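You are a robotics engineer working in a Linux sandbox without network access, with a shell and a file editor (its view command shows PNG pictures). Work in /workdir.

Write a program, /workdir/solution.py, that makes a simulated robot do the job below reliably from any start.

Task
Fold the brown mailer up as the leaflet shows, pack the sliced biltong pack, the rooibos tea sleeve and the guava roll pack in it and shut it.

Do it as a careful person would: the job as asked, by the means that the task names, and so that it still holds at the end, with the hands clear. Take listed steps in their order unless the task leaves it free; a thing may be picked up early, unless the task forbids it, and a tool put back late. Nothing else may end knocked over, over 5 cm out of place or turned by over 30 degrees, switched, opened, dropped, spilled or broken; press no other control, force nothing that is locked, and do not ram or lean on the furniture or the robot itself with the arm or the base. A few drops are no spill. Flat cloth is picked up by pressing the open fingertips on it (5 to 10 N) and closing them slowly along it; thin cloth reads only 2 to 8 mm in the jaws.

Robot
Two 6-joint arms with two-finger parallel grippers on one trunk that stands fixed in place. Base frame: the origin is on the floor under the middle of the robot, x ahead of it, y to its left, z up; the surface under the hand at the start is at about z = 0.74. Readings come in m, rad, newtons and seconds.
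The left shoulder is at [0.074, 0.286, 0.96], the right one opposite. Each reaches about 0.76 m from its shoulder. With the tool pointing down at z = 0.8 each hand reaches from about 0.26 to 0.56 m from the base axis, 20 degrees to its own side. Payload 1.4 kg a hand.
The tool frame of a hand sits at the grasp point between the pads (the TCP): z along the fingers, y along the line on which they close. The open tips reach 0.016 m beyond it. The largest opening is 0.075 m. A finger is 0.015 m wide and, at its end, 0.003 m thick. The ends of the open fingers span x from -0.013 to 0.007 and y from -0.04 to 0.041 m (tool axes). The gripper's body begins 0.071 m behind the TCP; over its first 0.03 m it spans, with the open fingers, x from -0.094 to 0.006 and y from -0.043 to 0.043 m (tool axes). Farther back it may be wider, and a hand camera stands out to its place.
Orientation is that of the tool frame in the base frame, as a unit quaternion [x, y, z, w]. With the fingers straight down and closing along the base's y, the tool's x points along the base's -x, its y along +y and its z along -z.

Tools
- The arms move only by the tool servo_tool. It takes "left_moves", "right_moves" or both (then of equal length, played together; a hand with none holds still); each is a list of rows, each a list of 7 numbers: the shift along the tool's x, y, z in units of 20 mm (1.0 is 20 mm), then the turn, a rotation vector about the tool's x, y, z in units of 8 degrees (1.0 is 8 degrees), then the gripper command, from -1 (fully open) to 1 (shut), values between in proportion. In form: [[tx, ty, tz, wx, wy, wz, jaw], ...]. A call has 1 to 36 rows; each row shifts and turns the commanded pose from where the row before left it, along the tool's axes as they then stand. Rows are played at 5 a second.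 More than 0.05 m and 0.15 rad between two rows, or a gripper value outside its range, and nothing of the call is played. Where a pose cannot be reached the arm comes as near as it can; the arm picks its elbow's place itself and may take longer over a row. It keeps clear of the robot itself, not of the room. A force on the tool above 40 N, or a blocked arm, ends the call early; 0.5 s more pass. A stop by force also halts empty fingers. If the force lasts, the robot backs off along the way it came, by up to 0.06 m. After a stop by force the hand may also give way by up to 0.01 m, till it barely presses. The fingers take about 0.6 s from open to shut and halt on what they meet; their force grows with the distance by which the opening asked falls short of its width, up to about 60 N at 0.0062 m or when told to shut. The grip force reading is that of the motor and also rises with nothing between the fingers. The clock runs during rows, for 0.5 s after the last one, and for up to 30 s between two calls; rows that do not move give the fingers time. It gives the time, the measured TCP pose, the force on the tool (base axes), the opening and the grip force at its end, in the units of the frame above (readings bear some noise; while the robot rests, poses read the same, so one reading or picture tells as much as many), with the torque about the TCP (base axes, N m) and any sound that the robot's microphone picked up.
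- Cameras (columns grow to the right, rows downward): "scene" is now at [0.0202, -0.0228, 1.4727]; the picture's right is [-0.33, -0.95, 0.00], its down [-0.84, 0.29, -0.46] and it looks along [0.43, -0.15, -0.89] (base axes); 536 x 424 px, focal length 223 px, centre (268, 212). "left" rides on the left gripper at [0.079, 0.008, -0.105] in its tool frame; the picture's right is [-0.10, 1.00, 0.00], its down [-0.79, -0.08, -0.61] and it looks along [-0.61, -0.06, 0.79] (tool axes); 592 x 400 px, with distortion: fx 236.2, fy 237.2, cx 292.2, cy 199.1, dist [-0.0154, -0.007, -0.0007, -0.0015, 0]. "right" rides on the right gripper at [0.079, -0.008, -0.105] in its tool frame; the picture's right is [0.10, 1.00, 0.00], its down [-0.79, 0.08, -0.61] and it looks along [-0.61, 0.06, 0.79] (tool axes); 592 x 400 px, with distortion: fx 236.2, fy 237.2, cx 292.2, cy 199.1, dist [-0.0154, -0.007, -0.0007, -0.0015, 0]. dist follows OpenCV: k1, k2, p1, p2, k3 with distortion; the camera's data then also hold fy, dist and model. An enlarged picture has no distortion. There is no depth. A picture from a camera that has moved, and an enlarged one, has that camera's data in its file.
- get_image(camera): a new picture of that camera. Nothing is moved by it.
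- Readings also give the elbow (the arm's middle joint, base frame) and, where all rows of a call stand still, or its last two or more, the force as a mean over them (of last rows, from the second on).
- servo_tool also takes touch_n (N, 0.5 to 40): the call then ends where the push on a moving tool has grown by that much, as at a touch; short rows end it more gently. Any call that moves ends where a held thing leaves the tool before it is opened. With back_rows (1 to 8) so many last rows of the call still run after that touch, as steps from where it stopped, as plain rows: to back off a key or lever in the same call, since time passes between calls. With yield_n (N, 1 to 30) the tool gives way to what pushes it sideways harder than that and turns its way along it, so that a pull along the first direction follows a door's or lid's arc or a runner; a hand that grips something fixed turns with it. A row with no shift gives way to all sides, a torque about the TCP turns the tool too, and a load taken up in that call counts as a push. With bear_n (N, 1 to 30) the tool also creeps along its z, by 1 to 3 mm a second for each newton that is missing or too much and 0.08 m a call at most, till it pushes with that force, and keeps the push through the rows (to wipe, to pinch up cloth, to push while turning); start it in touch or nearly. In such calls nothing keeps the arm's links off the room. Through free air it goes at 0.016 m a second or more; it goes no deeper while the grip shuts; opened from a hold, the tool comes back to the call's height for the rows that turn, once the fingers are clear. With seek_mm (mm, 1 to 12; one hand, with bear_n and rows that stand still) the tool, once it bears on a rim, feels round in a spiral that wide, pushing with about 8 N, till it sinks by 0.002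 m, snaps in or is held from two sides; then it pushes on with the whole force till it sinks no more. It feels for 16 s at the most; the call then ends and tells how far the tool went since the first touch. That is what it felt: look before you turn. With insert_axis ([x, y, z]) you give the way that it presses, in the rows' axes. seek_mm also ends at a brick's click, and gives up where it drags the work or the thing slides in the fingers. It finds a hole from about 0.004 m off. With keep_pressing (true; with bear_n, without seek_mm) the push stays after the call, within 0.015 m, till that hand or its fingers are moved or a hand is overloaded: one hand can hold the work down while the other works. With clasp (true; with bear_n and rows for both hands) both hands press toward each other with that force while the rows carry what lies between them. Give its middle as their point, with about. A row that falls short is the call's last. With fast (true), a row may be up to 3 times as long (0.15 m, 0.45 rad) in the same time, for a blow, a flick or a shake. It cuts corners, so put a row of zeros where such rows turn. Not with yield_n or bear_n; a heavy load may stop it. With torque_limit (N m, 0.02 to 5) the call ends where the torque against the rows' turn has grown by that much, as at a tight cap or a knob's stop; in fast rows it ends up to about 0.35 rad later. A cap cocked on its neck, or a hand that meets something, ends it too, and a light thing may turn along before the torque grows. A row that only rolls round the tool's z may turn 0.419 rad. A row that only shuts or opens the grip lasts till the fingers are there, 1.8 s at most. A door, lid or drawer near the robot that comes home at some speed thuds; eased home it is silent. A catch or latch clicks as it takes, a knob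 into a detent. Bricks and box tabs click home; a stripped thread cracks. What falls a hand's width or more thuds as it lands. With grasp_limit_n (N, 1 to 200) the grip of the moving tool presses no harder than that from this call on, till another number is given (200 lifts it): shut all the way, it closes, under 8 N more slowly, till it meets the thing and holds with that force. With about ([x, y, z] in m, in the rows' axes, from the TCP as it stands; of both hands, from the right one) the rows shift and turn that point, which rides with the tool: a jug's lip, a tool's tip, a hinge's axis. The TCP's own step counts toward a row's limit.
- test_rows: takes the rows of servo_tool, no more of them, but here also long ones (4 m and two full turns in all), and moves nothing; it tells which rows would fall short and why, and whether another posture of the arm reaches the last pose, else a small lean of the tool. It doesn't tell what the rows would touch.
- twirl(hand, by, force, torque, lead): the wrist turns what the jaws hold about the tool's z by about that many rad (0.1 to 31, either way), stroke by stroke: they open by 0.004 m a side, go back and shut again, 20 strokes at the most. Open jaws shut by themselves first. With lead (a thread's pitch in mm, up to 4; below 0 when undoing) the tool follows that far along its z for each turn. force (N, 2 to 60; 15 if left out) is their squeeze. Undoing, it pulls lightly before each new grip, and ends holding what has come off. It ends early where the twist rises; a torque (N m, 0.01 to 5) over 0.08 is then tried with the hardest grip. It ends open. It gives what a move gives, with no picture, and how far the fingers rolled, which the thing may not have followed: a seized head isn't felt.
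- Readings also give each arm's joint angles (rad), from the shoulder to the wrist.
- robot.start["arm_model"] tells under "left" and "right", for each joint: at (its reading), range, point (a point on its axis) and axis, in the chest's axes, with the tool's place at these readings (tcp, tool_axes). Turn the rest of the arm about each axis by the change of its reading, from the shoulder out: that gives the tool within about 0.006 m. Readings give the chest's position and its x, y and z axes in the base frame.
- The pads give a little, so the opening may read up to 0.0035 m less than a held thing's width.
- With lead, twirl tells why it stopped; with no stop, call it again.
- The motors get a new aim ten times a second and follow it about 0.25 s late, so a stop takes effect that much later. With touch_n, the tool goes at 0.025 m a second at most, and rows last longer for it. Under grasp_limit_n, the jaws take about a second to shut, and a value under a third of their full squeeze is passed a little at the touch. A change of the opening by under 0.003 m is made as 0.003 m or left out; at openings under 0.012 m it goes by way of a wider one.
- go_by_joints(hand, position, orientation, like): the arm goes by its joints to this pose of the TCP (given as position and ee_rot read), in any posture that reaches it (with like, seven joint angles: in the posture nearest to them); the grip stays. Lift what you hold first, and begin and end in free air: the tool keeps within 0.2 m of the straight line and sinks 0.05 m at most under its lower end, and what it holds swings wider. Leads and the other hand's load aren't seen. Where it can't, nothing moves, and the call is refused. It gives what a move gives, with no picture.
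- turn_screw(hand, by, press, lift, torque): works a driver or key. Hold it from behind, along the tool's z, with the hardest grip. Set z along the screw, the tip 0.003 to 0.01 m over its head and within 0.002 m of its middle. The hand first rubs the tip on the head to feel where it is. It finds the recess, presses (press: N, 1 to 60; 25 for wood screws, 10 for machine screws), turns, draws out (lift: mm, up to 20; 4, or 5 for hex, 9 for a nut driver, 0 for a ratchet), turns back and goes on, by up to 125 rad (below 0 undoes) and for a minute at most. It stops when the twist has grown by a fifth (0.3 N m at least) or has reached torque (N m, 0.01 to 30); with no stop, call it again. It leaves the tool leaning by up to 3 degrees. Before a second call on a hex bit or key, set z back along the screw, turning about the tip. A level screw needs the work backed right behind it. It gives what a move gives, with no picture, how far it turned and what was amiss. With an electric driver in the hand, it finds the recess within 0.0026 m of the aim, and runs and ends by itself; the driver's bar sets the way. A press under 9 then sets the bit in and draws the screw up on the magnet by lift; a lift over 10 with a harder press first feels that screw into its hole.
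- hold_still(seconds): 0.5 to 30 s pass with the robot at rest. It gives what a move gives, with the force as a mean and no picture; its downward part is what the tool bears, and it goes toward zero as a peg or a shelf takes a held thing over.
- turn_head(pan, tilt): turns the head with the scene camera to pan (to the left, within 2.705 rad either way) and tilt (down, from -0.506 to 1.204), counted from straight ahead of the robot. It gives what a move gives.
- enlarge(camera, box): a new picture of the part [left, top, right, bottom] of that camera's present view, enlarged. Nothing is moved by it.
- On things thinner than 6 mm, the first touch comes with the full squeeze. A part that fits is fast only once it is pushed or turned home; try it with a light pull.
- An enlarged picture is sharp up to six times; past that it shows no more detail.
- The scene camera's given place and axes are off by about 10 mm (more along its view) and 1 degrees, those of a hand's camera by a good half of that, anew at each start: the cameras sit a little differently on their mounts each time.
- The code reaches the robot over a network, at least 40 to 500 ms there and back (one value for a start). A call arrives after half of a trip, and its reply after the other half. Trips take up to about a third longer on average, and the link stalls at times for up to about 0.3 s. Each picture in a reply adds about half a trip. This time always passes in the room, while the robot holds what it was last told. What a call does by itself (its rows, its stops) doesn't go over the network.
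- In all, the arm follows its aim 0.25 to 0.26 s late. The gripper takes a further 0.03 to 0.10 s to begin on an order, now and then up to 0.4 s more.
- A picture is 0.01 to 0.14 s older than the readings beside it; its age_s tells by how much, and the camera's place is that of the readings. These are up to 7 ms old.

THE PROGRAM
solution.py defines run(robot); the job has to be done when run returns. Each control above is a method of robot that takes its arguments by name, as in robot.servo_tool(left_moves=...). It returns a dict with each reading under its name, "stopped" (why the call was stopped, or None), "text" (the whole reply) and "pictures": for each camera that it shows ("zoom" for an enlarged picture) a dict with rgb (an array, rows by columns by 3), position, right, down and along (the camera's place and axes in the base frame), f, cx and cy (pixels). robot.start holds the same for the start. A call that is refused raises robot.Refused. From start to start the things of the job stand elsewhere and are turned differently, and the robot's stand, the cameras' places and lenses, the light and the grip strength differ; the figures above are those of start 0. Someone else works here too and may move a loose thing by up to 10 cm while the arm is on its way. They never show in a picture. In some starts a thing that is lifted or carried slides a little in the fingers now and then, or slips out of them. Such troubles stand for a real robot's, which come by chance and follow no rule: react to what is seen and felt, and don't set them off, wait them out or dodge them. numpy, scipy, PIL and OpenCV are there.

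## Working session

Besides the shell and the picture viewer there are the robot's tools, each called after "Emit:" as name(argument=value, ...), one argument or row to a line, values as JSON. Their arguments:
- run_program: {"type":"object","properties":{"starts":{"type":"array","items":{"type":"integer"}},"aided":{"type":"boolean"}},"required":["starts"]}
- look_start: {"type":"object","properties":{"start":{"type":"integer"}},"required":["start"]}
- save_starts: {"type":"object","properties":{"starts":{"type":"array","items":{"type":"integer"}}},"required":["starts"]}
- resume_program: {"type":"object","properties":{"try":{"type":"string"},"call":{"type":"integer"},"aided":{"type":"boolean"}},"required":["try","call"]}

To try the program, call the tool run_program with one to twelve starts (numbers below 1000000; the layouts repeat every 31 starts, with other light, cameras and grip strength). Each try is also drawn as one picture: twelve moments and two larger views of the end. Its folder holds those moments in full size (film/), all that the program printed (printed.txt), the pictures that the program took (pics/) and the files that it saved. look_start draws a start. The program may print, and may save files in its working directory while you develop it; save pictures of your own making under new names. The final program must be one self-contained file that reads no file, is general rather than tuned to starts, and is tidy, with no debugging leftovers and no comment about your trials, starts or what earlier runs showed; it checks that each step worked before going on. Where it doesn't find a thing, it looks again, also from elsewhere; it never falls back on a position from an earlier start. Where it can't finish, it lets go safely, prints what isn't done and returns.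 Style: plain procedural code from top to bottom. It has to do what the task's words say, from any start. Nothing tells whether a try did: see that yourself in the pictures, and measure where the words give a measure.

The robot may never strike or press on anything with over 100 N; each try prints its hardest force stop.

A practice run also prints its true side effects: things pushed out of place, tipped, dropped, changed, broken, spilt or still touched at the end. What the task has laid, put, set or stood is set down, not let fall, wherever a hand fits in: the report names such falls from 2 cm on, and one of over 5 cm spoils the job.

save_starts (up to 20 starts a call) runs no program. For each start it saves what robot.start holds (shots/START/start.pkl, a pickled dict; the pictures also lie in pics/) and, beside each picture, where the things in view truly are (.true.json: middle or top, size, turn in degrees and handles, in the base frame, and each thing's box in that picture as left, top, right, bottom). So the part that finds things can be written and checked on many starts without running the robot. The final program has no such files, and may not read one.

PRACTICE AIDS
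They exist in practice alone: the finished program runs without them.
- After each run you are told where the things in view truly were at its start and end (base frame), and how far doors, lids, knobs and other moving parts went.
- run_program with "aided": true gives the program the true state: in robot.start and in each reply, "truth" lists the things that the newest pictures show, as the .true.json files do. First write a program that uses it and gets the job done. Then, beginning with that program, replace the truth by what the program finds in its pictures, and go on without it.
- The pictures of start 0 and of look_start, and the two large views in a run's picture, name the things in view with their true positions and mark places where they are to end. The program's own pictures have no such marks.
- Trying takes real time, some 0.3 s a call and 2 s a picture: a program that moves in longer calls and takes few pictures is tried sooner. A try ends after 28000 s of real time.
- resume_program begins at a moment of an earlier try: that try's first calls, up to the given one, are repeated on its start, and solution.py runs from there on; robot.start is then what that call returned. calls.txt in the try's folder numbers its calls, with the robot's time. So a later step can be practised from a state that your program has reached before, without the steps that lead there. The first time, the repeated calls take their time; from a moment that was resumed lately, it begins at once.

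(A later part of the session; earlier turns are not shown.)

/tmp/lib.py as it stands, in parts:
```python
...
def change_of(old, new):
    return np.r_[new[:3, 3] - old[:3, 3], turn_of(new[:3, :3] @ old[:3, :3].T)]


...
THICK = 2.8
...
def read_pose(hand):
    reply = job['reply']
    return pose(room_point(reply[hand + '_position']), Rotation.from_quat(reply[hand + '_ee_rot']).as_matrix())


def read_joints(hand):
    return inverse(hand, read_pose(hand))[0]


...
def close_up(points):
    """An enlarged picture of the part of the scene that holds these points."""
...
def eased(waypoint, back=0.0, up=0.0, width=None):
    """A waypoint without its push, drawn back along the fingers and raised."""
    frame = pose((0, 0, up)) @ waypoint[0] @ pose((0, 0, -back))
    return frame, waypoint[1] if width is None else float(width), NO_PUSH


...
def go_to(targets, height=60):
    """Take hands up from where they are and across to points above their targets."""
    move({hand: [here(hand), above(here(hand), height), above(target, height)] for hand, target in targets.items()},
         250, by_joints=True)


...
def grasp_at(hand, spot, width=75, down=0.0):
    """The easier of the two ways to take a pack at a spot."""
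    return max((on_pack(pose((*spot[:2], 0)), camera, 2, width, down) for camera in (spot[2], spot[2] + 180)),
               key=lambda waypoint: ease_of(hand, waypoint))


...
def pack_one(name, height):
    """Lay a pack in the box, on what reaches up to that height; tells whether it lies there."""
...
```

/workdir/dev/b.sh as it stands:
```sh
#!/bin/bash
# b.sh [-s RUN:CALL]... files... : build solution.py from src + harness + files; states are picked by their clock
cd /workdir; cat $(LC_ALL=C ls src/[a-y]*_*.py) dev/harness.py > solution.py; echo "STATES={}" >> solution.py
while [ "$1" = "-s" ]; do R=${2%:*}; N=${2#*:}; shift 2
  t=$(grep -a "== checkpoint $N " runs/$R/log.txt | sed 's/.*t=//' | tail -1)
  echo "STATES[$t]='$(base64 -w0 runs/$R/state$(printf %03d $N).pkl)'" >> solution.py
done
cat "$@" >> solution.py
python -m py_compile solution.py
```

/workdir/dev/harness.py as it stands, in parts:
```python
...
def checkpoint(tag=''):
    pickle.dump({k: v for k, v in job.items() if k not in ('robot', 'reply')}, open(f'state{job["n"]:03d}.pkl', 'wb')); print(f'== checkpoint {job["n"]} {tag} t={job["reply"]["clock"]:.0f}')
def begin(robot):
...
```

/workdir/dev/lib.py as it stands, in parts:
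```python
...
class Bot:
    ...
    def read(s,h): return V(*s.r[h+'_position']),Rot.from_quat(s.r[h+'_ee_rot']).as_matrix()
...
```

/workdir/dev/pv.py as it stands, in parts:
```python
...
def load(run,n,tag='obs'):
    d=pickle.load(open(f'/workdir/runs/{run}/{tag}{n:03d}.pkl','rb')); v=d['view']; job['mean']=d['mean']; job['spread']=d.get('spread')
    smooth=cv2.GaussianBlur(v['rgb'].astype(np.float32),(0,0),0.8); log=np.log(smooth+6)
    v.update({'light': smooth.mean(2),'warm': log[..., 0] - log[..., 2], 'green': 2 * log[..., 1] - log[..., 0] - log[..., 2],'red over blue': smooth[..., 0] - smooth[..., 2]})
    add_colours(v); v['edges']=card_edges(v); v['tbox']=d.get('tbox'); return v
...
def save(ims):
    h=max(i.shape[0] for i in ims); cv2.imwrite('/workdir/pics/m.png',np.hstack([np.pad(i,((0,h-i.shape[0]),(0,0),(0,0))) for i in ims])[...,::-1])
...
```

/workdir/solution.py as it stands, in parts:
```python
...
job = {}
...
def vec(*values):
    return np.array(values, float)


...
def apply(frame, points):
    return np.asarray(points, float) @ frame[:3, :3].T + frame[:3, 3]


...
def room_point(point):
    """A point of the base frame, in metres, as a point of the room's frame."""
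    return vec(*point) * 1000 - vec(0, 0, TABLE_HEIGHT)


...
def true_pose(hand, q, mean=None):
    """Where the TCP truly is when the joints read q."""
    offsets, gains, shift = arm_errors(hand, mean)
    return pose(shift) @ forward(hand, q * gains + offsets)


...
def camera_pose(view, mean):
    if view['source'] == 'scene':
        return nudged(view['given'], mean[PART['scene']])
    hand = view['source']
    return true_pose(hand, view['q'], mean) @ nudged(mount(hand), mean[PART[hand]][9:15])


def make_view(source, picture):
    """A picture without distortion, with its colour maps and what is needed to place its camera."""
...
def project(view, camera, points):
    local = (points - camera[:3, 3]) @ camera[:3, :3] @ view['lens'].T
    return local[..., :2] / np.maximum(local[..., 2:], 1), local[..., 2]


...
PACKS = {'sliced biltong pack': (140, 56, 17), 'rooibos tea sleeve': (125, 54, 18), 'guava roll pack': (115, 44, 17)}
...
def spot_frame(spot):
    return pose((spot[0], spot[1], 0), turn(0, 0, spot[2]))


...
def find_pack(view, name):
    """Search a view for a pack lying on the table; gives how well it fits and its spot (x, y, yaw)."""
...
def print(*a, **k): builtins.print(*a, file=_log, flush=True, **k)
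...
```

```bash
cd /workdir && cat dev/harness.py | head -120; grep -a -h "^ *sli\[" runs/09[38]_start*/log.txt | grep -a -o "roo\[[^]]*\] *-\?[0-9]*/[1-9][0-9]*" | awk '{print $NF}' | cut -d/ -f2 | sort -n | uniq -c
```

```text
# ======== development harness
import builtins, pickle, os, sys
np.set_printoptions(precision=1, suppress=True, linewidth=220)
_log = open('log.txt', 'w')
def print(*a, **k): builtins.print(*a, file=_log, flush=True, **k)
D = print
_call, _observe, _move, _make_view = call, observe, move, make_view
TRACK = []
TN = {'front wall': 'front', 'back wall': 'back', 'lid': 'lid', 'tuck flap': 'flap'}
for _h in HANDS: TN.update({f'{_h} {a}': f'{_h} {b}' for a, b in (('outer wall', 'outer'), ('wall top', 'top'), ('inner wall', 'inner'), ('front ear',) * 2, ('back ear',) * 2, ('lid wing', 'wing'))})
def true_box(things=None):
    T = {t['name']: t for t in (things or job.get('truth', []))}; box = job.setdefault('tbox', {k: 0. for k in BOX_KEYS}); m = T.get('brown mailer')
    for n, k in TN.items():
        if 'brown mailer ' + n in T: box[k] = T['brown mailer ' + n]['now']
    if m:
        box.update(x=m['centre'][0] * 1000, y=m['centre'][1] * 1000, yaw=m['yaw']); job['ttilt'] = (m['tilt'], round(m['centre'][2] * 1000 - 741))
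        A = [(0, 0)]; B = [m['centre'][:2]]
        for n, k in TN.items():
            t = T.get('brown mailer ' + n)
            if t and 'pivot' in t and PANELS[k][0] == 'floor': A.append(PANELS[k][1]); B.append(t['pivot'][:2])
        if len(A) > 3:
            A = np.array(A) @ [1, 1j]; B = np.array(B) @ [1000, 1000j]; e = ((B - B.mean()) * (A - A.mean()).conj()).sum(); box['yaw'] = np.degrees(np.angle(e))
    return dict(box)
def call(name, **k):
    r = _call(name, **k); job['n'] = job.get('n', 0) + 1
    if 'truth' in r: job['truth'] = r['truth']; true_box()
    if name == 'servo_tool':
        extra = [l for l in r['text'].split('\n') if l and not l.startswith(('left_', 'right_', 'clock', 'chest', 'head', 'stops so', 'stopped in')) and ('joints allow' not in l or 'reach' in l)]
        if r['stopped'] or extra: print(f'  ![{job["n"]}]', r['stopped'], extra)
    return r
def move(ways, *a, **k):
    for h, w in ways.items():
        m = min(joints_for(h, p[0])[1] for p in w)
        if m < 1.5: print(f'  IK [{job.get("n",0)+1}]', h, round(m, 1), min((joints_for(h, p[0]) for p in w), key=lambda t: t[1])[0])
    ok = _move(ways, *a, **k)
    for h in ways: TRACK.append((job['n'], h, job[h]['q'], job[h]['aim'], job[h]['drag'], job[h]['sent'], job[h]['push'], read_joints(h), job['reply'][h + '_contact_force'], job['reply'][h + '_moment']))
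    return ok
def overlay(view, camera, box, scale=1):
    im = cv2.resize(view['rgb'], None, fx=scale, fy=scale, interpolation=cv2.INTER_CUBIC)
    for u, v in view['edges'][0]: cv2.circle(im, (int((u + .5) * scale), int((v + .5) * scale)), 0, (0, 255, 0), -1)
    for u, v in silhouette(view, camera, box)[2]: cv2.circle(im, (int((u + .5) * scale), int((v + .5) * scale)), 0 if scale < 1.5 else 1, (255, 0, 0), -1)
    return im
def observe(view, *a, **k):
    pickle.dump({'view': {n: view[n] for n in ('source', 'rgb', 'lens', 'given', 'q') if n in view}, 'mean': job['mean'], 'spread': job['spread'], 'tbox': dict(job.get('tbox', {}))}, open(f'obs{job["n"]:03d}.pkl', 'wb'))
    ok = _observe(view, *a, **k); c, b, hits, ch, sd = view['fit']
    print(f'  obs[{job["n"]}] {view["source"][0]} {"ok" if ok else "BAD"} {hits}/{len(view["edges"][0])} cam{ch[:6]} box{ch[6:9]}', ' '.join(f'{short(n)}={b[n]:.0f}' for n, s in zip(CREASES, sd[9:]) if s > 1.5))
    cv2.imwrite(f'obs{job["n"]:03d}.jpg', overlay(view, c, b)[..., ::-1])
    return ok
def short(n): return n if ' ' not in n else n[0].upper() + ''.join(w[0] for w in n.split()[1:])
def T(tag='', hands=()):
    b = true_box(); o = f'[{job.get("n")}] {tag} ({b["x"]:.0f},{b["y"]:.0f},{b["yaw"]:.1f})' + (f' tilt{job["ttilt"]}' if job.get('ttilt', (0, 0))[0] else '') + ' ' + ' '.join(f'{short(n)}={b[n]:.0f}' for n in CREASES if abs(b[n]) >= 1.5)
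    F = np.linalg.inv(box_frame(b if b['x'] else the_box()))
    for h in hands:
        o += f' | {h[0]} tip{apply(F @ hand_pose(h), (0, 0, 16))} e{F[:3, :3] @ (hand_pose(h) - true_pose(h, job[h]["q"]))[:3, 3]} F{F[:3, :3] @ vec(*job["reply"][h + "_contact_force"])} w{read_width(h):.1f}'
    print(o); return b
def use_truth(place=True, creases=True):
    b = true_box()
    if place: expect({k: b[k] for k in ('x', 'y')}, 0.4); expect({'yaw': b['yaw']}, 0.2)
    if creases: expect({k: b[k] for k in CREASES}, 0.2)
def checkpoint(tag=''):
    pickle.dump({k: v for k, v in job.items() if k not in ('robot', 'reply')}, open(f'state{job["n"]:03d}.pkl', 'wb')); print(f'== checkpoint {job["n"]} {tag} t={job["reply"]["clock"]:.0f}')
def begin(robot):
    job.clear(); job.update(robot=robot, reply=robot.start, n=0, astray=set(), clicks=0)
    if globals().get('STATES'):
        extra = 'left_position' not in robot.start
        if extra: job['reply'] = robot.hold_still(seconds=0.5)
        import base64; job.update(pickle.loads(base64.b64decode(STATES[min(STATES, key=lambda t: abs(t + extra - job['reply']['clock']))]))); job['n'] += extra; job.setdefault('obstacles', []); job.setdefault('place', {'x': 400, 'y': 15, 'yaw': -90})
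        return True
    job['truth'] = robot.start.get('truth', []); first_belief()
    for h in HANDS: take_over(h)
    return False
def zoom(point=None, half=70):
    b = the_box(); c = job['scene']; p = vec(b['x'], b['y'], 40) if point is None else apply(box_frame(b), point)
    (u, v), _ = project(c, c['given'], p); hh = half * 424 / 536; u = np.clip(u, half, 536 - half); v = np.clip(v, hh, 424 - hh)
    return call('enlarge', camera='scene', box=[int(u - half), int(v - hh), int(u + half), int(v + hh)])['pictures']['zoom']
def SH(*a, **k): pass
def stepwise():
    """play every multi-waypoint move one waypoint at a time, with a report"""
    global move
    whole = move
    def move(ways, *a, **k):
        n = max(map(len, ways.values())); ok = True
        if n < 4 or k.get('grasp_limit_n'): return whole(ways, *a, **k)
        for i in range(n):
            ok = whole({h: [w[min(i, len(w) - 1)]] for h, w in ways.items()}, *a, **k); T(f'.{i}', list(ways))
            if not ok: break
        return ok
def keep(view, tag):
    pickle.dump({'view': {n: view[n] for n in ('source', 'rgb', 'lens', 'given', 'q') if n in view}, 'mean': job['mean'], 'truth': job.get('truth')}, open(f'{tag}{job["n"]:03d}.pkl', 'wb')); return view
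def ERR(tag=''):
    b, t = the_box(), true_box(); print(f'  ERR {tag}', vec(*[wrap(b[k] - t[k]) for k in ('x', 'y', 'yaw')]), ' '.join(f'{short(n)}:{b[n]:.0f}/{t[n]:.0f}' for n in CREASES if abs(b[n] - t[n]) > 4))
def PK():
    F = np.linalg.inv(box_frame(true_box()))
    print('     ', ' '.join(f"{t['name'][:3]}{apply(F, room_point(t['centre']))} {wrap(t['yaw'] - true_box()['yaw'], 180):.0f}/{t.get('tilt', 0):.0f}" for t in job.get('truth', []) if t['name'] in PACKS))

_ERR = ERR
def ERR(tag=''):
    _ERR(tag); b, t = the_box(), true_box()
    if job.get('truth') and globals().get('STRICT', 1) and any(abs(b[n] - t[n]) > 25 for n in CREASES): raise GiveUp('dev: belief is off')

def one_by_one(ways, *a, **k):
    n = max(map(len, ways.values()))
    for i in range(n):
        ok = move({h: [w[min(i, len(w) - 1)]] for h, w in ways.items()}, *a, **k); T(f'.{i}', list(ways))
        if not ok: return False
    return True
      1 1
      2 3
      1 4
      1 6
      1 7
      5 9
     25 10
      2 11
      1 14
      7 15
      1 16
```

```bash
cd /workdir && cat src/a_base.py | sed -n 1,135p; grep -n "def go_to" -A40 src/d_setup.py
```

```text
"""Fold the brown mailer, pack three things into it and shut it.

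Lengths are in mm and angles in degrees.  The room's frame is the robot's base
frame with z = 0 on the table.  The box's frame lies under the middle of its
floor: X to its right, Y toward its lid, Z up.
"""
import re

import cv2
import numpy as np
from scipy.ndimage import map_coordinates
from scipy.spatial import cKDTree
from scipy.spatial.transform import Rotation

HANDS = ('left', 'right')
SIDE = {'left': -1, 'right': 1}
OTHER = {'left': 'right', 'right': 'left'}
TABLE_HEIGHT = 740.0
job = {}


class GiveUp(Exception):
    """A step could not be done."""


# ---------------------------------------------------------------- geometry

def vec(*values):
    return np.array(values, float)


def unit(v):
    return np.asarray(v, float) / np.linalg.norm(v)


def sin(angle):
    return np.sin(np.radians(angle))


def cos(angle):
    return np.cos(np.radians(angle))


def wrap(angle, period=360.0):
    return (angle + period / 2) % period - period / 2


def turn(x, y, z):
    """Rotation matrix of a rotation vector."""
    return cv2.Rodrigues(np.radians(vec(x, y, z)))[0]


def turn_of(matrix):
    """Rotation vector of a rotation matrix."""
    return Rotation.from_matrix(matrix).as_rotvec(degrees=True)


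def pose(point=(0, 0, 0), axes=np.eye(3)):
    result = np.eye(4)
    result[:3, :3], result[:3, 3] = axes, point
    return result


def apply(frame, points):
    return np.asarray(points, float) @ frame[:3, :3].T + frame[:3, 3]


def nudged(frame, change):
    """A frame shifted and turned about its own origin, both in the room's axes."""
    return pose(frame[:3, 3] + change[:3], turn(*change[3:]) @ frame[:3, :3])


def change_of(old, new):
    return np.r_[new[:3, 3] - old[:3, 3], turn_of(new[:3, :3] @ old[:3, :3].T)]


def room_point(point):
    """A point of the base frame, in metres, as a point of the room's frame."""
    return vec(*point) * 1000 - vec(0, 0, TABLE_HEIGHT)


# ---------------------------------------------------------------- the arms

FLIP = np.diag([-1.0, 1.0, -1.0])
WRIST_TO_TCP = vec(44, 0, 166.3)
UPPER_ARM, FOREARM, FOREARM_BEND, WRIST = 264.0, 252.24, 13.761, 74.0
JOINT_LOW = vec(-147, -87, 32, -87.9, -87.9, -117.9)
JOINT_HIGH = vec(147, 117, 175, 87.9, 87.9, 117.9)


def shoulder(hand):
    return vec(60, -300 * SIDE[hand], 220)


def forward(hand, q):
    """Pose of the TCP at these joint angles."""
    forearm = q[1] + q[2] - 90
    wrist = forearm + q[3]
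    out = 20 + UPPER_ARM * sin(q[1]) + FOREARM * cos(forearm - FOREARM_BEND) + WRIST * cos(wrist)
    up = UPPER_ARM * cos(q[1]) - FOREARM * sin(forearm - FOREARM_BEND) - WRIST * sin(wrist)
    swing = turn(0, 0, q[0])
    axes = swing @ turn(0, wrist - 90, 0) @ turn(q[4], 0, 0) @ turn(0, 0, q[5]) @ FLIP
    return pose(shoulder(hand) + swing @ vec(out, 0, up) + axes @ WRIST_TO_TCP, axes)


def inverse(hand, frame):
    """Joint angles for a pose of the TCP, and the room left to the nearest limit."""
    centre = apply(frame, -WRIST_TO_TCP) - shoulder(hand)
    swing = np.degrees(np.arctan2(centre[1], centre[0]))
    m = turn(0, 0, -swing) @ frame[:3, :3] @ FLIP
    wrist = np.degrees(np.arctan2(m[0, 2], m[2, 2])) + 90
    out = np.hypot(*centre[:2]) - 20 - WRIST * cos(wrist)
    up = centre[2] + WRIST * sin(wrist)
    slack = UPPER_ARM + FOREARM - 4 - np.hypot(out, up)
    span = np.clip(np.hypot(out, up), 30, UPPER_ARM + FOREARM - 4)
    upper = np.degrees(np.arctan2(out, up) - np.arccos(
        (span ** 2 + UPPER_ARM ** 2 - FOREARM ** 2) / (2 * span * UPPER_ARM)))
    bend = np.degrees(np.arccos((span ** 2 - UPPER_ARM ** 2 - FOREARM ** 2) / (2 * UPPER_ARM * FOREARM)))
    forearm = upper + bend - 90 + FOREARM_BEND
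    q = vec(swing, upper, forearm - upper + 90, wrap(wrist - forearm),
            np.degrees(np.arcsin(np.clip(-m[1, 2], -1, 1))), np.degrees(np.arctan2(m[1, 0], m[1, 1])))
    return q, min((q - JOINT_LOW).min(), (JOINT_HIGH - q).min(), slack / 2)


def jacobian(hand, q):
    """Shift (mm) and turn (degrees) of the TCP for one degree of each joint."""
    here = forward(hand, q)
    return np.array([change_of(here, forward(hand, q + 0.01 * e)) * 100 for e in np.eye(6)]).T


# ---------------------------------------------------------------- the blank

THICK = 2.8


25:def go_to(targets, height=60):
26-    """Take hands up from where they are and across to points above their targets."""
27-    move({hand: [here(hand), above(here(hand), height), above(target, height)] for hand, target in targets.items()},
28-         250, by_joints=True)
29-
30-
31-def bear_on(hand, waypoint):
32-    """Push down at a waypoint till the hand rests on something; gives how much higher than expected that is."""
33-    rise = 0
34-    for _ in range(4):
35-        move({hand: [(pose((0, 0, rise)) @ waypoint[0],) + waypoint[1:]]}, 40)
36-        miss = (hand_pose(hand) - here(hand)[0])[2, 3]
37-        rise += miss
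38-        if miss > -1.5:
39-            break
40-    return rise
41-
42-
43-def insist(step, failure, tries=4):
44-    """Repeat a step till it tells that it has worked."""
45-    if not any(step() for _ in range(tries)):
46-        raise GiveUp(failure)
47-
48-
49-def stand_back(hands=HANDS, posture=(330, 300, 170, 0, 15, 160), height=110):
50-    go_to({hand: own_side(hand, *posture) for hand in hands}, height)
51-
52-
53-LOOKOUTS = ((260, 460, 210, 10, 0, 170), (330, 300, 170, 0, 0, 180),
54-            (380, 200, 200, 20, 0, 130), (330, 450, 150, 0, -15, 200))
55-
56-
57-def wake_up():
58-    """Send both arms to a known pose beside the work and turn the head to the table."""
59-    for hand in HANDS:
60-        take_over(hand, own_side(hand, 330, 330, 190)[0])
61-        send_outright(hand)
62-    call('turn_head', pan=0.0, tilt=1.1)
63-
64-
65-def locate_box(yaws):
```

```bash
cd /workdir && cat src/g_lid.py; ls runs/098_start29/pk*; sed -n 60,197p src/d_setup.py
```

```text
# ---------------------------------------------------------------- the lid

def on_flap(hand, lid, flap, width=0.0, down=0.0):
    """A firm grip on the end of the tuck flap, the hand lying in the flap's plane; down pushes along the lid."""
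    s = SIDE[hand]
    frames = shaped({'lid': lid, 'flap': flap})
    axes = frames['flap'][:3, :3] @ turn(-90, 0, 0) @ turn(0, 53 * s, 0) @ turn(0, 0, outward(hand) + 180) @ FLIP
    tool = pose(apply(frames['flap'], (s * 36, 296, 0)), axes) @ pose((0, 0, -16))
    box = box_frame(the_box())
    return box @ tool, float(width), np.r_[-down * box[:3, :3] @ frames['lid'][:3, 1], 0, 0, 0]


def round_wing(hand, angle, gap=0.0, force=0.0):
    """Shut fingertips on the outer face of a lid's wing."""
    s, wing = SIDE[hand], hand + ' wing'
    frame = shaped({wing: angle})[wing]
    tip = apply(frame, (s * 140, 207, -THICK / 2 - gap - np.interp(angle, (0, 90, 170), (8, 7, 3))))
    return at_box(tip, (-32 * s, np.interp(angle, (0, 90), (5, 26))), push=force * frame[:3, 2], camera=outward(hand))


def beside_lid(hand):
    return at_box((SIDE[hand] * 190, -50, 220), (-40 * SIDE[hand], 10), 40, camera=outward(hand))


def take_flap(hand):
    """Grip the flap and hold the lid straight and upright by it."""
    def attempt():
        ready = on_flap(hand, the_box()['lid'], the_box()['flap'], 40)
        move({hand: [beside_lid(hand), eased(ready, 55)]}, 250, by_joints=True)
        if pinch(hand, ready):
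            return True
        let_go(hand, 40, 60)
        look(hand)
    insist(attempt, f'the {hand} hand could not grip the flap')
    move({hand: [on_flap(hand, 0, 0, down=8)]}, 60)
    expect({'lid': 0, 'flap': 0}, 2)


def crease_wing(hand):
    """While the other hand holds the lid, swing a wing round onto it; tells whether it stands square when let go."""
    wing = hand + ' wing'
    start = the_box()[wing]
    ready = round_wing(hand, start, 16)
    move({hand: [eased(beside_lid(hand), width=0), eased(ready, 70)]}, 250, by_joints=True)
    move({hand: [eased(ready, 70), ready]}, 100); SH(-60, 30, (0, 40, 170), 520)
    move({hand: [round_wing(hand, angle, 0, 2.8) for angle in np.linspace(start, 175, 11)] + [round_wing(hand, 180, 0, 4)]}, 70); T('swept', HANDS); SH(-90, 30, (0, 40, 170), 520)
    call('hold_still', seconds=3)
    move({hand: [round_wing(hand, angle, 4) for angle in (145, 125, 100, 75)] + [eased(round_wing(hand, 70, 8), 70)]}, 120)
    stand_square(OTHER[hand])
    expect({wing: 96}, 6); T(wing)
    look(hand, instead=[{wing: 0}, {wing: 45}])
    return the_box()[wing] > 70


def stand_square(hand):
    """Bring the lid forward and upright again, so that a box that has tipped back stands on its floor."""
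    move({hand: [on_flap(hand, 10, 0, down=4), on_flap(hand, 0, 0, down=6)]}, 60); T('square', [hand])
    still_holding(hand)


def fold_wings():
    """Crease both wings of the lid; the left hand is left holding the flap."""
    look()
    take_flap('right'); T('flap held', HANDS)
    insist(lambda: crease_wing('left'), 'the left wing could not be folded')
    take_flap('left'); T('flap held', HANDS); SH(-90, 30, (0, 40, 170), 520)
    let_go('right', 40, 60)
    insist(lambda: crease_wing('right'), 'the right wing could not be folded')


def bend_flap():
    """With the flap in the left hand, bend it forward, then bring the lid half way down."""
    def held(lid, flap, down, moment, shear):
        return twisting(on_flap('left', lid, flap, 0, down), moment, shear * vec(0, cos(lid), sin(lid)))
    weight = at_box((100, -42, 76), (-35, 0), push=(0, 0, -12), camera=outward('right'))
    move({'right': [eased(weight, 90)]}, 250, by_joints=True)
    move({'right': [eased(weight, up=20), eased(weight, up=3), weight]}, 80); T('weight', HANDS)
    move({'left': [held(-10, 15, 6, 0.15, 2.5), held(-20, 45, 6, 0.15, 3.5), held(-25, 75, 6, 0.15, 3.8), held(-27, 106, 6, 0.15, 3.8)]}, 60)
    T('bent', ['left']); SH(-170, 15, (0, 0, 150), 520)
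    move({'left': [held(-14, 80, 6, 0.1, 1.5), held(0, 56, 6, 0, -0.5)]}, 100)
    move({'right': [eased(weight, up=15), eased(weight, 90)]}, 100)
    move({'left': [held(15, 48, 6, 0, -2), held(28, 40, 6, 0, -2.4), held(42, 30, 5, -0.1, -4)]}, 60)
    T('forward', ['left']); SH(-170, 15, (0, 0, 150), 520)
    move({'left': [held(20, 52, 3, 0, 0), on_flap('left', 20, 52, 40), on_flap('left', 20, 52, 40)]}, 80)
    move({'left': [eased(here('left'), 80)]}, 100); T('off', ['left'])
    expect({'lid': 15, 'flap': 53}, 5)
    look(instead=[{'lid': 0, 'flap': 0}])
    if the_box()['flap'] < 25:
        raise GiveUp('the flap could not be folded')


def fold_lid():
    fold_wings()
    bend_flap()


def on_lid(lid, force=0.0):
    """The right hand's shut fingertips on the lid's outer face."""
    frame = shaped({'lid': lid})['lid']
    return at_box(apply(frame, (0, 134.4 + 92, -THICK / 2)), (-20, 10), push=force * frame[:3, 2], camera=outward('right'))


def over_corner(lid, flap, lever, push=(0, 0, 0)):
    """The right hand astride the crease between lid and flap, one fingertip on the flap and one on the lid."""
    frames = shaped({'lid': lid, 'flap': flap})
    reach = min(62, np.sqrt(72 ** 2 - (lever * sin(flap)) ** 2) - lever * cos(flap))
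    front = apply(frames['flap'], (-35, 253.7 + lever, -THICK / 2))
    span = apply(frames['lid'], (-35, 253.7 - reach, -THICK / 2)) - front
    lean = max(np.interp(lid, (15, 40), (12, -5)), np.degrees(np.arctan2(span[2], span[1])))
    return twisting(aim((0, 0, 0), (-32, 0), outward('right'), np.linalg.norm(span), 1,
                        frame=box_frame(the_box()) @ pose(front, turn(lean, 0, 0))), 0, push)


def behind_box(gap=0.0, force=0.0):
    """The left hand's shut fingertips as a stop behind the box."""
    return at_box((-38, 61.5 + THICK / 2 + 4 + gap, 45), (52, -16), push=(0, -force, 0), camera=outward('left'))


def rear_finger(waypoint, width, shift=(0, 0, 0), push=(0, 0, 0)):
    """The hand opened about its finger on the lid, and shifted in the box's axes."""
    frame = pose(box_frame(the_box())[:3, :3] @ vec(*shift)) @ waypoint[0] @ pose((0, (width - waypoint[1]) / 2, 0))
    return twisting((frame, float(width), NO_PUSH), 0, push)


def tuck_flap():
    """Bend the flap in behind the front wall while the lid comes most of the way down; tells whether it went in."""
    lid, flap = the_box()['lid'], the_box()['flap']
    half = max(lid + 3, 36)
    ready, at_corner = over_corner(lid, flap, 46), at_box((-170, 85, 80), (48, -5), camera=outward('left'))
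    move({'left': [beside_lid('left'), at_corner],
          'right': [eased(beside_lid('right'), up=40), eased(ready, up=55)]}, 250, by_joints=True); T('over', HANDS)
    move({'right': [eased(ready, up=55), eased(ready, up=8), over_corner((lid + half) / 2, (flap + 76) / 2, 46, (0, 0.5, -1.5)),
                    over_corner(half, 76, 46, (0, 1.5, -1.5))]}, 50); T('half', HANDS); SH(-170, 15, (0, 0, 150), 520)
    move({'left': [eased(behind_box(12), 30), behind_box()]}, 100); T('stop', HANDS)
    move({'right': [over_corner(42, 96, 46, (0, 3, -2)), over_corner(46, 114, 45, (0, 3.5, -3))],
          'left': [behind_box(0, 1), behind_box(0, 1.5)]}, 30); T('pushed', HANDS); SH(-170, 15, (0, 0, 150), 520)
    move({'right': [over_corner(56, 114, 45, (0, 3.5, -4))]}, 30); T('edge', HANDS)
    low = over_corner(70, 110, 33, (0, 2, -6.5))
    move({'right': [over_corner(66, 112, 40, (0, 3, -6)), low]}, 30); T('in', HANDS); SH(-170, 15, (0, 0, 150), 520)
    move({'right': [rear_finger(low, 75, push=(0, -1, -5))] * 2, 'left': [behind_box()]}, 30); T('opened', HANDS); SH(-170, 15, (0, 0, 150), 520)
    move({'right': [rear_finger(low, 75, (0, -4, 5)), rear_finger(low, 75, (0, -10, 70))],
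          'left': [behind_box(12), at_corner]}, 80); T('off', HANDS); SH(-170, 15, (0, 0, 150), 520)
    move({hand: [eased(beside_lid(hand), up=40)] for hand in HANDS}, 250, by_joints=True)
    expect({'lid': 72, 'flap': 102}, 6)
    look(*HANDS, instead=[{'lid': lid, 'flap': flap} for lid, flap in ((20, 55), (42, 60), (60, 55))]); T('looked')
    return the_box()['lid'] > 55 and the_box()['flap'] > 80


def press_lid():
    """Press the lid home; tells whether it stays down."""
    lid = the_box()['lid']
    move({'right': [eased(on_lid(lid), up=40)]}, 250, by_joints=True)
    move({'right': [eased(on_lid(lid), up=25), on_lid(lid), on_lid(90, 4), on_lid(90, 12)]}, 60); T('shut', HANDS)
    move({'right': [on_lid(90), eased(on_lid(90), up=60)]}, 60); T('free', HANDS)
    move({'right': [eased(beside_lid('right'), up=40)]}, 250, by_joints=True)
    call('hold_still', seconds=5)
    expect({'lid': 90, 'flap': 90}, 3)
    look(*HANDS, instead=[{'lid': 72, 'flap': 102}]); T('looked')
    return the_box()['lid'] > 84


def shut_lid():
    insist(tuck_flap, 'the flap could not be tucked in')
    insist(press_lid, 'the lid does not stay shut')
runs/098_start29/pk032.pkl
runs/098_start29/pk037.pkl
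runs/098_start29/pk039.pkl
runs/098_start29/pk044.pkl
runs/098_start29/pk204.pkl
runs/098_start29/pk218.pkl
runs/098_start29/pk225.pkl
runs/098_start29/pk232.pkl
runs/098_start29/pk239.pkl
        take_over(hand, own_side(hand, 330, 330, 190)[0])
        send_outright(hand)
    call('turn_head', pan=0.0, tilt=1.1)


def locate_box(yaws):
    """Find the box anew in a picture of the whole scene; tells whether it was found."""
    job['scene'] = photo('scene')
    place = find_box(job['scene'], the_box(), yaws)
    if place:
        expect({'x': place['x'], 'y': place['y']}, 20)
        expect({'yaw': wrap(place['yaw'] + 90) - 90}, 4)
        observe(job['scene'])
    return bool(place)


def locate_blank():
    """Find the flat blank anew, if need be with the arms in other places."""
    for posture in LOOKOUTS:
        if locate_box(range(0, 360, 5)):
            return
        stand_back(posture=posture, height=130)
    raise GiveUp('the flat mailer was not found')


def look(*hands, instead=()):
    """Update the belief from a close-up of the scene and from these hands' cameras.

    instead lists other angles that some creases may have; one of them is taken if it fits the pictures better.
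    """
    for _ in range(3):
        shapes = [{**the_box(), **angles} for angles in ({}, *instead)]
        corners = np.vstack([corners for shape in shapes for corners in outlines(shape)])
        views = [close_up(np.r_[corners - (30, 30, 0), corners + (30, 30, 0)])] + [photo(hand) for hand in hands]
        scores = [sum(coverage(view, shape) @ (1, -1) for view in views) for shape in shapes]
        best = np.argmax(np.r_[scores[0] + 500, scores[1:]])
        card, bare = coverage(views[0], shapes[best])
        D('  look', [int((score - scores[0]) / 100) for score in scores[1:]], f'card {card / 100:.0f} bare {bare / (card + bare + 1):.3f}')
        if bare < 0.12 * (card + bare):
            if best:
                expect(instead[best - 1], 8)
            may_have_slid(4 + 100 * bare / (card + bare), 1.5 + 30 * bare / (card + bare))
            for view in views:
                observe(view)
            ERR()
            return
        locate_box(the_box()['yaw'] + np.arange(-45, 46, 5))
    raise GiveUp('the mailer does not look as it should')


def calibrate():
    """Look at the flat blank from many postures to learn where the hands truly are; tells whether that has worked."""
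    first_belief()
    locate_blank()
    fits = 0
    for posture in ((330, 140, 120, 0, 0, 180), (400, 120, 90, 0, 25, 90), (450, 130, 100, 25, 15, 130),
                    (330, 100, 70, 0, 45, 180), (430, 150, 90, -10, 10, 60), (390, 110, 60, 35, 15, 170)):
        move({hand: [own_side(hand, *posture)] for hand in HANDS}, 250, by_joints=True)
        fits += sum(observe(photo(hand)) for hand in HANDS)
    stand_back()
    card, bare = coverage(photo('scene'), the_box())
    D('  calibrated', fits, bare / (card + bare + 1)); ERR('cal')
    return fits > 7 and bare < 0.04 * (card + bare)


# ---------------------------------------------------------------- laying the blank square

TURNING_POINT = vec(425, 20, 0)
BLANK_MIDDLE = vec(0, 40, 0)


def gaps_to_blank(place, points):
    """How far points of the table lie from the flat blank, were it at this place."""
    shapes = [corners[:, :2].astype(np.float32) for corners in outlines({**place, **dict.fromkeys(CREASES, 0)})]
    return vec(*[-max(cv2.pointPolygonTest(shape, point[:2], True) for shape in shapes) for point in points])


def note_obstacles():
    """Note what stands at the back of the table, as the leaflet does, and choose the work place."""
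    pale = cv2.morphologyEx(from_above(photo('scene'), 'pale'), cv2.MORPH_OPEN, np.ones((3, 3))) > 0.5
    points = GRID[pale & (abs(GRID[..., 0] - 710) < 90) & (abs(GRID[..., 1]) < 220)].astype(float)
    job['obstacles'] = points[gaps_to_blank(the_box(), points) > 15]
    job['place'] = free_place(400, 15)
    D('  places', len(job['obstacles']), [free_place(*p)['y'] - p[1] for p in ((400, 15), (455, 30), (350, 0))])


def free_place(x, y):
    """The place nearest to this one, to either side, at which the blank keeps clear of the obstacles."""
    places = [{'x': x, 'y': y + shift, 'yaw': -90 + 0.08 * shift} for shift in sorted(range(-90, 91, 10), key=abs)]
    return max(places, key=lambda place: min([10, *gaps_to_blank(place, job['obstacles'])]))


def next_stroke(box):
    """The shift of the blank's middle, and the turn about it, that take it on toward the work place."""
    angle = wrap(job['place']['yaw'] - box['yaw'])
    goal = TURNING_POINT if abs(angle) > 45 else apply(box_frame(job['place']), BLANK_MIDDLE)
    shift = goal - apply(box_frame(box), BLANK_MIDDLE)
    distance = np.linalg.norm(shift)
    most = np.interp(distance, (50, 100), (45, 12))
    return shift * min(1, 80 / max(distance, 1)), np.clip(angle, -most, most)


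def pressing(hand, point, push=(0, 0, 0)):
    """Shut fingertips on a point of the room, leaning away from the shoulder as far as is needed to reach it."""
    out = (point - shoulder(hand))[:2]
    lean = np.interp(np.linalg.norm(out), (360, 440, 520, 600), (10, 18, 30, 42))
    return aim(point, lean * unit(out), 180 + 15 * SIDE[hand], push=push)


def drag_blank(shift, angle):
    """Slide the blank under two pressing hands; they go farther, as they slip on it."""
    middle = apply(box_frame(the_box()), BLANK_MIDDLE)
    shift, angle = 1.1 * shift + 7 * shift / max(np.linalg.norm(shift), 7), 1.4 * angle + np.clip(3 * angle, -9, 9)
    grasp = np.clip(vec(410, 0, 0) - middle - shift / 2, -35, 35) + vec(0, 0, THICK)
    ways = {}
    for hand in HANDS:
        spoke = grasp + turn(0, 0, -angle / 2) @ vec(0, -95 * SIDE[hand], 0)
        points = [middle + shift * part + turn(0, 0, angle * part) @ spoke for part in np.linspace(0, 1, 5)]
        pulls = [3 * unit(b - a + 1e-6) - vec(0, 0, 7) for a, b in zip(points, points[1:])]
        first, last = pressing(hand, points[0]), pressing(hand, points[-1])
        ways[hand] = ([eased(first, up=8), pressing(hand, points[0], (0, 0, -7))]
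                      + [pressing(hand, point, pull) for point, pull in zip(points, pulls[:1] + pulls)]
                      + [pressing(hand, points[-1], (0, 0, -7)), last, eased(last, up=25)])
    go_to({hand: way[0] for hand, way in ways.items()}, 50)
    move(ways, 70)


def lay_square():
    """Bring the flat blank to the work place, with its front wall toward the robot."""
    for stroke in range(20):
        shift, angle = next_stroke(the_box())
        if np.linalg.norm(shift) < 10 and abs(angle) < 3 + stroke / 6:
            return
        drag_blank(shift, angle)
        stand_back(height=50)
        locate_blank()
        T('dragged')
    raise GiveUp('the flat mailer could not be laid square')
```

```bash
cd /workdir && cat > /tmp/v.py <<'E'
import pickle, sys, numpy as np
from PIL import Image
fs=sys.argv[1:]
ims=[pickle.load(open(f,'rb'))['view']['rgb'] for f in fs]
Image.fromarray(np.hstack(ims)).save('/workdir/pics/m.png')
E
python /tmp/v.py runs/098_start29/pk218.pkl runs/098_start29/pk239.pkl
```

```text
(no output)
```

View /workdir/pics/m.png

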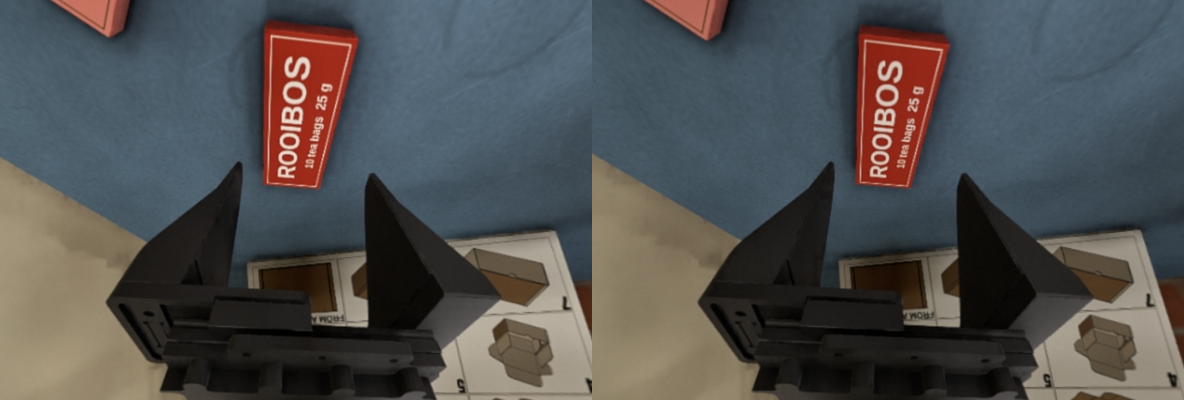

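```bash
cd /workdir && sed -n 1,140p src/c_vision.py; grep -a -n "ERR cal\|calibrated\|look_down\|slide" runs/098_start29/log.txt
```

```text
# ---------------------------------------------------------------- seeing

def camera_axes(picture):
    u, _, v = np.linalg.svd(np.c_[picture['right'], picture['down'], picture['along']])
    return u @ v


def mount(hand):
    """The pose that a hand's camera is said to have in the tool's frame."""
    s = -SIDE[hand]
    axes = camera_axes({'right': (-0.099 * s, 0.995, 0.0), 'down': (-0.785, -0.078 * s, -0.614),
                        'along': (-0.611, -0.061 * s, 0.789)})
    return pose((79, 8 * s, -105), axes)


def camera_pose(view, mean):
    if view['source'] == 'scene':
        return nudged(view['given'], mean[PART['scene']])
    hand = view['source']
    return true_pose(hand, view['q'], mean) @ nudged(mount(hand), mean[PART[hand]][9:15])


def make_view(source, picture):
    """A picture without distortion, with its colour maps and what is needed to place its camera."""
    rgb = np.ascontiguousarray(picture['rgb'])
    lens = np.array([[picture['f'], 0, picture['cx'] - 0.5],
                     [0, picture.get('fy', picture['f']), picture['cy'] - 0.5], [0, 0, 1]])
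    if 'dist' in picture:
        rgb = cv2.undistort(rgb, lens, np.array(picture['dist'], float))
    smooth = cv2.GaussianBlur(rgb.astype(np.float32), (0, 0), 0.8)
    log = np.log(smooth + 6)
    view = {'source': source, 'rgb': rgb, 'lens': lens, 'light': smooth.mean(2),
            'warm': log[..., 0] - log[..., 2], 'green': 2 * log[..., 1] - log[..., 0] - log[..., 2],
            'red over blue': smooth[..., 0] - smooth[..., 2],
            'given': pose(room_point(picture['position']), camera_axes(picture))}
    if source != 'scene':
        view['q'] = read_joints(source)
    add_colours(view)
    view['edges'] = card_edges(view)
    return view


def photo(source):
    return make_view(source, call('get_image', camera=source)['pictures'][source])


def close_up(points):
    """An enlarged picture of the part of the scene that holds these points."""
    scene = job['scene']
    size = vec(*scene['light'].shape[::-1])
    pixels = project(scene, scene['given'], np.array(points, float))[0]
    half = size / 2 * np.clip((np.ptp(pixels, axis=0) / size).max(), 0.2, 0.99)
    middle = np.clip((pixels.min(0) + pixels.max(0)) / 2, half, size - half)
    box = np.r_[middle - half, middle + half].round().astype(int).tolist()
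    return make_view('scene', call('enlarge', camera='scene', box=box)['pictures']['zoom'])


def project(view, camera, points):
    local = (points - camera[:3, 3]) @ camera[:3, :3] @ view['lens'].T
    return local[..., :2] / np.maximum(local[..., 2:], 1), local[..., 2]


def sample(image, pixels):
    values = map_coordinates(image, pixels.reshape(-1, 2).T[::-1], order=1, mode='nearest')
    return values.reshape(pixels.shape[:-1])


def seen(view, colour, points):
    """How much the view shows of a colour at points of the room; not a number where it doesn't look."""
    pixels, depths = project(view, camera_pose(view, job['mean']), points)
    inside = (depths > 20) & (pixels > 4).all(-1) & (pixels < vec(*view['light'].shape[::-1]) - 5).all(-1)
    return np.where(inside, sample(view[colour], pixels), np.nan)


def ramp(values, zero, one):
    return np.clip((values - zero) / (one - zero), 0, 1)


def add_colours(view):
    """Maps from 0 to 1 of the colours that tell the things apart, judged against the blue table."""
    maps = np.array([view['warm'], view['green'], view['light'], view['red over blue']])
    table = (view['warm'] < -0.15) & (maps[3] < min(-12, 0.45 * np.percentile(maps[3], 2)))
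    usual = np.median(maps[:, table], axis=1) if table.sum() > 500 else (-0.42, 0.09, 110, -45)
    warm, green, light = maps[0] - usual[0], maps[1] - usual[1], maps[2] / usual[2]
    view['blue'] = ramp(maps[0] / usual[0], 0.3, 0.6) * ramp(maps[3] / usual[3], 0.22, 0.42)
    view['card'] = ramp(green, -0.13, -0.05) * np.maximum(ramp(warm, 0.45, 0.55) * ramp(light, 0.4, 0.6),
                                                          ramp(warm, 0.85, 1.0) * ramp(light, 0.12, 0.25))
    view['pale'] = (1 - view['blue']) * ramp(light, 0.8, 1.0)
    view['redness'] = warm - green
    view['red'] = np.maximum(ramp(view['redness'], 1.5, 1.8), ramp(warm, 0.45, 0.6) * ramp(green, -0.07, -0.17))
    view['black'] = ramp(light, 0.75, 0.5) * (1 - view['blue']) * ramp(view['redness'], 1.8, 1.5)


def card_edges(view):
    """Pixels where brown card borders on the blue table, and the outward normal at each."""
    warm, green, light = view['warm'], view['green'], view['light']
    du, dv = (cv2.Sobel(view['red over blue'], cv2.CV_32F, *order) / 8 for order in ((1, 0), (0, 1)))
    slope = np.hypot(du, dv)
    v, u = (index + 3 for index in np.nonzero(((slope > 3) & (warm > -0.25))[3:-3, 3:-3]))
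    if not len(u):
        return np.zeros((0, 2)), np.zeros((0, 2))
    pixels = np.c_[u, v].astype(float)
    normals = -np.c_[du[v, u], dv[v, u]] / slope[v, u][:, None]
    before, here, after = sample(slope, pixels - normals), slope[v, u], sample(slope, pixels + normals)
    keep = (here >= before) & (here > after)
    pixels += normals * np.clip((before - after) / (2 * np.minimum(before - 2 * here + after, -1e-3)),
                                -0.5, 0.5)[:, None]
    for distance in (2.5, 4.5):
        inside = pixels - distance * normals
        keep &= (sample(warm, inside) > 0.12) & (sample(green, inside) > -0.04) & (sample(light, inside) > 30)
    keep &= np.min([sample(warm, pixels + distance * normals) for distance in (2, 3.5, 5, 7)], 0) < -0.12
    return pixels[keep], normals[keep]


def rim_of(outlines, step=2.5):
    """Points along closed outlines, and the direction at each."""
    points, directions = [], []
    for outline in outlines:
        for a, b in zip(outline, outline[1:] + outline[:1]):
            a, b = vec(*a, 0), vec(*b, 0)
            n = int(round(np.linalg.norm(b - a) / step))
            points += [a + (b - a) * (k + 0.5) / n for k in range(n)]
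            directions += [unit(b - a) for _ in range(n)]
    return np.array(points), np.array(directions)


RIMS = {name: rim_of([panel[3]] + (SLOTS if name == 'floor' else [])) for name, panel in PANELS.items()}


def paint(mask, view, camera, corners, value):
    """Fill the picture of a flat shape, cut off where it passes behind the camera."""
    depths = (corners - camera[:3, 3]) @ camera[:3, 2] - 10
    kept = []
    for a, b, near, far in zip(corners, np.roll(corners, -1, 0), depths, np.roll(depths, -1)):
        if near > 0:
            kept.append(a)
        if near * far < 0:
            kept.append(a + (b - a) * near / (near - far))
15:  calibrated 12 0.00032472081326008213
16:  ERR cal [-0.7 -8.9 -0.3] 
21:  look_down sliced  1.0 [621.2 349.   97.4] [ 3.  -2.9 -1. ]
22:  slide sliced  [621.2 349.   97.4] [520.  440.   97.4] 180 17.9
23:  look_down sliced  0.95 [528.3 441.3  98.7] [8.3 1.3 1.3]
24:  look_down rooibos 0.8 [ 629.1 -308.2  152.5] [6.1 0.7 0.1]
25:  slide rooibos [ 629.1 -308.2  152.5] [ 510.  -380.   152.5] 120 22.8
26:  look_down rooibos 0.98 [ 517.5 -377.5  150.8] [ 7.5  2.5 -1.8]
184:  look_down sliced  1.0 [525.1 446.6  99.3] [-3.2  5.3  0.6]
197:  look_down rooibos 0 None None
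199:  look_down rooibos 0 None None
201:  look_down rooibos 0 None None
203:  look_down rooibos 0.72 [ 486.9 -372.6  150.3] [-20.4   1.8  -0.5]
```

```bash
cd /workdir && cat > /tmp/v2.py <<'E'
import pickle, sys, numpy as np
sys.path.insert(0,'/workdir')
src=open('/workdir/solution.py').read().split('# ======== development harness')[0]
exec(src); D=print
np.set_printoptions(precision=1,suppress=True)
from PIL import Image
def remake(v):
    pic={'rgb':v['rgb'],'f':v['lens'][0,0],'fy':v['lens'][1,1],'cx':v['lens'][0,2]+.5,'cy':v['lens'][1,2]+.5,'position':(0,0,0),'right':(1,0,0),'down':(0,1,0),'along':(0,0,1)}
    w=make_view('scene',pic); w.update(v); return w
ims=[]
for f in sys.argv[2:]:
    d=pickle.load(open(f,'rb')); job['mean']=d['mean']; v=remake(d['view'])
    name=[n for n in PACKS if n.startswith(sys.argv[1])][0]
    t=[t for t in d['truth'] if t['name']==name]
    print(f, 'q',v['q'], 'tip', apply(true_pose(v['source'],v['q']),(0,0,16)), t and (t[0]['centre'],t[0]['yaw']), find_pack(v,name))
    im=v['rgb'].copy()
    if t:
        spot=vec(*room_point(t[0]['centre'])[:2],t[0]['yaw']); L,W,H=PACKS[name]
        px=project(v,camera_pose(v,job['mean']),apply(spot_frame(spot),[(x*L/2,y*W/2,H) for x,y in ((1,1),(1,-1),(-1,-1),(-1,1))]))[0]
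        cv2.polylines(im,[px.round().astype(np.int32)],True,(0,255,0))
    ims.append(im)
Image.fromarray(np.hstack(ims)).save('/workdir/pics/m.png')
E
python /tmp/v2.py roo runs/098_start29/pk044.pkl runs/098_start29/pk218.pkl runs/098_start29/pk239.pkl
```

```text
runs/098_start29/pk044.pkl q [-7.6 41.3 85.7 41.2 -0.3  7.8] tip [ 488.9 -378.7   67.6] ([0.516, -0.371, 0.749], 151.0) (np.float64(0.9849706441164017), array([ 517.5, -377.5,  150.8]))
runs/098_start29/pk218.pkl q [ -8.4  55.6  59.1  64.5  -2.7 -20.3] tip [ 497.5 -369.1   65.8] ([0.516, -0.371, 0.749], 151.0) (0, None)
runs/098_start29/pk239.pkl q [ -8.4  53.4  63.6  62.8  -2.8 -20. ] tip [ 486.3 -368.3   63.7] ([0.516, -0.371, 0.749], 151.0) (np.float64(0.7235695123672485), array([ 486.9, -372.6,  150.3]))
```

View /workdir/pics/m.png

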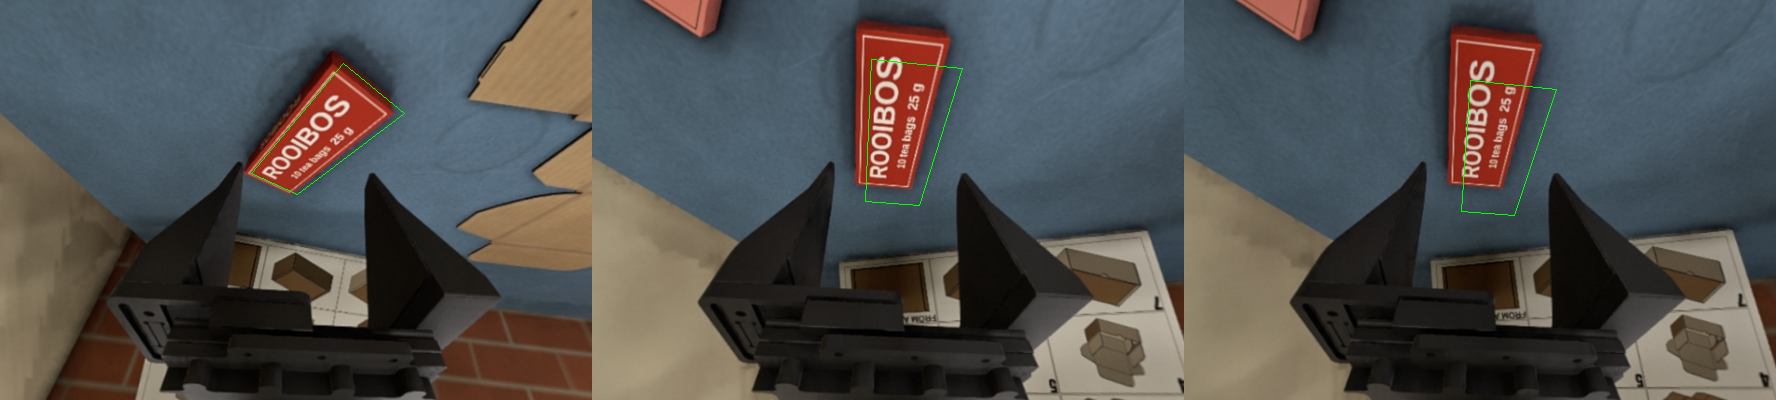

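```bash
cd /workdir && cat > /tmp/u.py <<'E'
STRICT = 0
_m2 = move
def move(ways, *a, **k):
    ok = _m2(ways, *a, **k)
    for h in ways:
        print(f'   mv[{job["n"]}]', h[0], 'sent-read', change_of(job[h]['sent'], read_pose(h)), 'dq', read_joints(h) - job[h]['q'], 'q', job[h]['q'], 'F', job['reply'][h + '_contact_force'])
    return ok
def run(robot):
    begin(robot)
    pack_one('sliced biltong pack', THICK); del job['spots']['sliced biltong pack']
    name = 'rooibos tea sleeve'; spot = job['spots'][name]
    go_to({'right': eased(grasp_at('right', spot), 55, width=75)}, 60)
    print(job['reply']['text'])
    close_up([vec(x, y, z) for x in (400, 750) for y in (-250, -550) for z in (0, 300)])
    print([t for t in job['truth'] if 'leaf' in t['name']])
    checkpoint('x')
E
dev/b.sh -s 098_start29:202 -s 098_start23:214 -s 098_start4:214 /tmp/u.py
```

```text
(no output)
```

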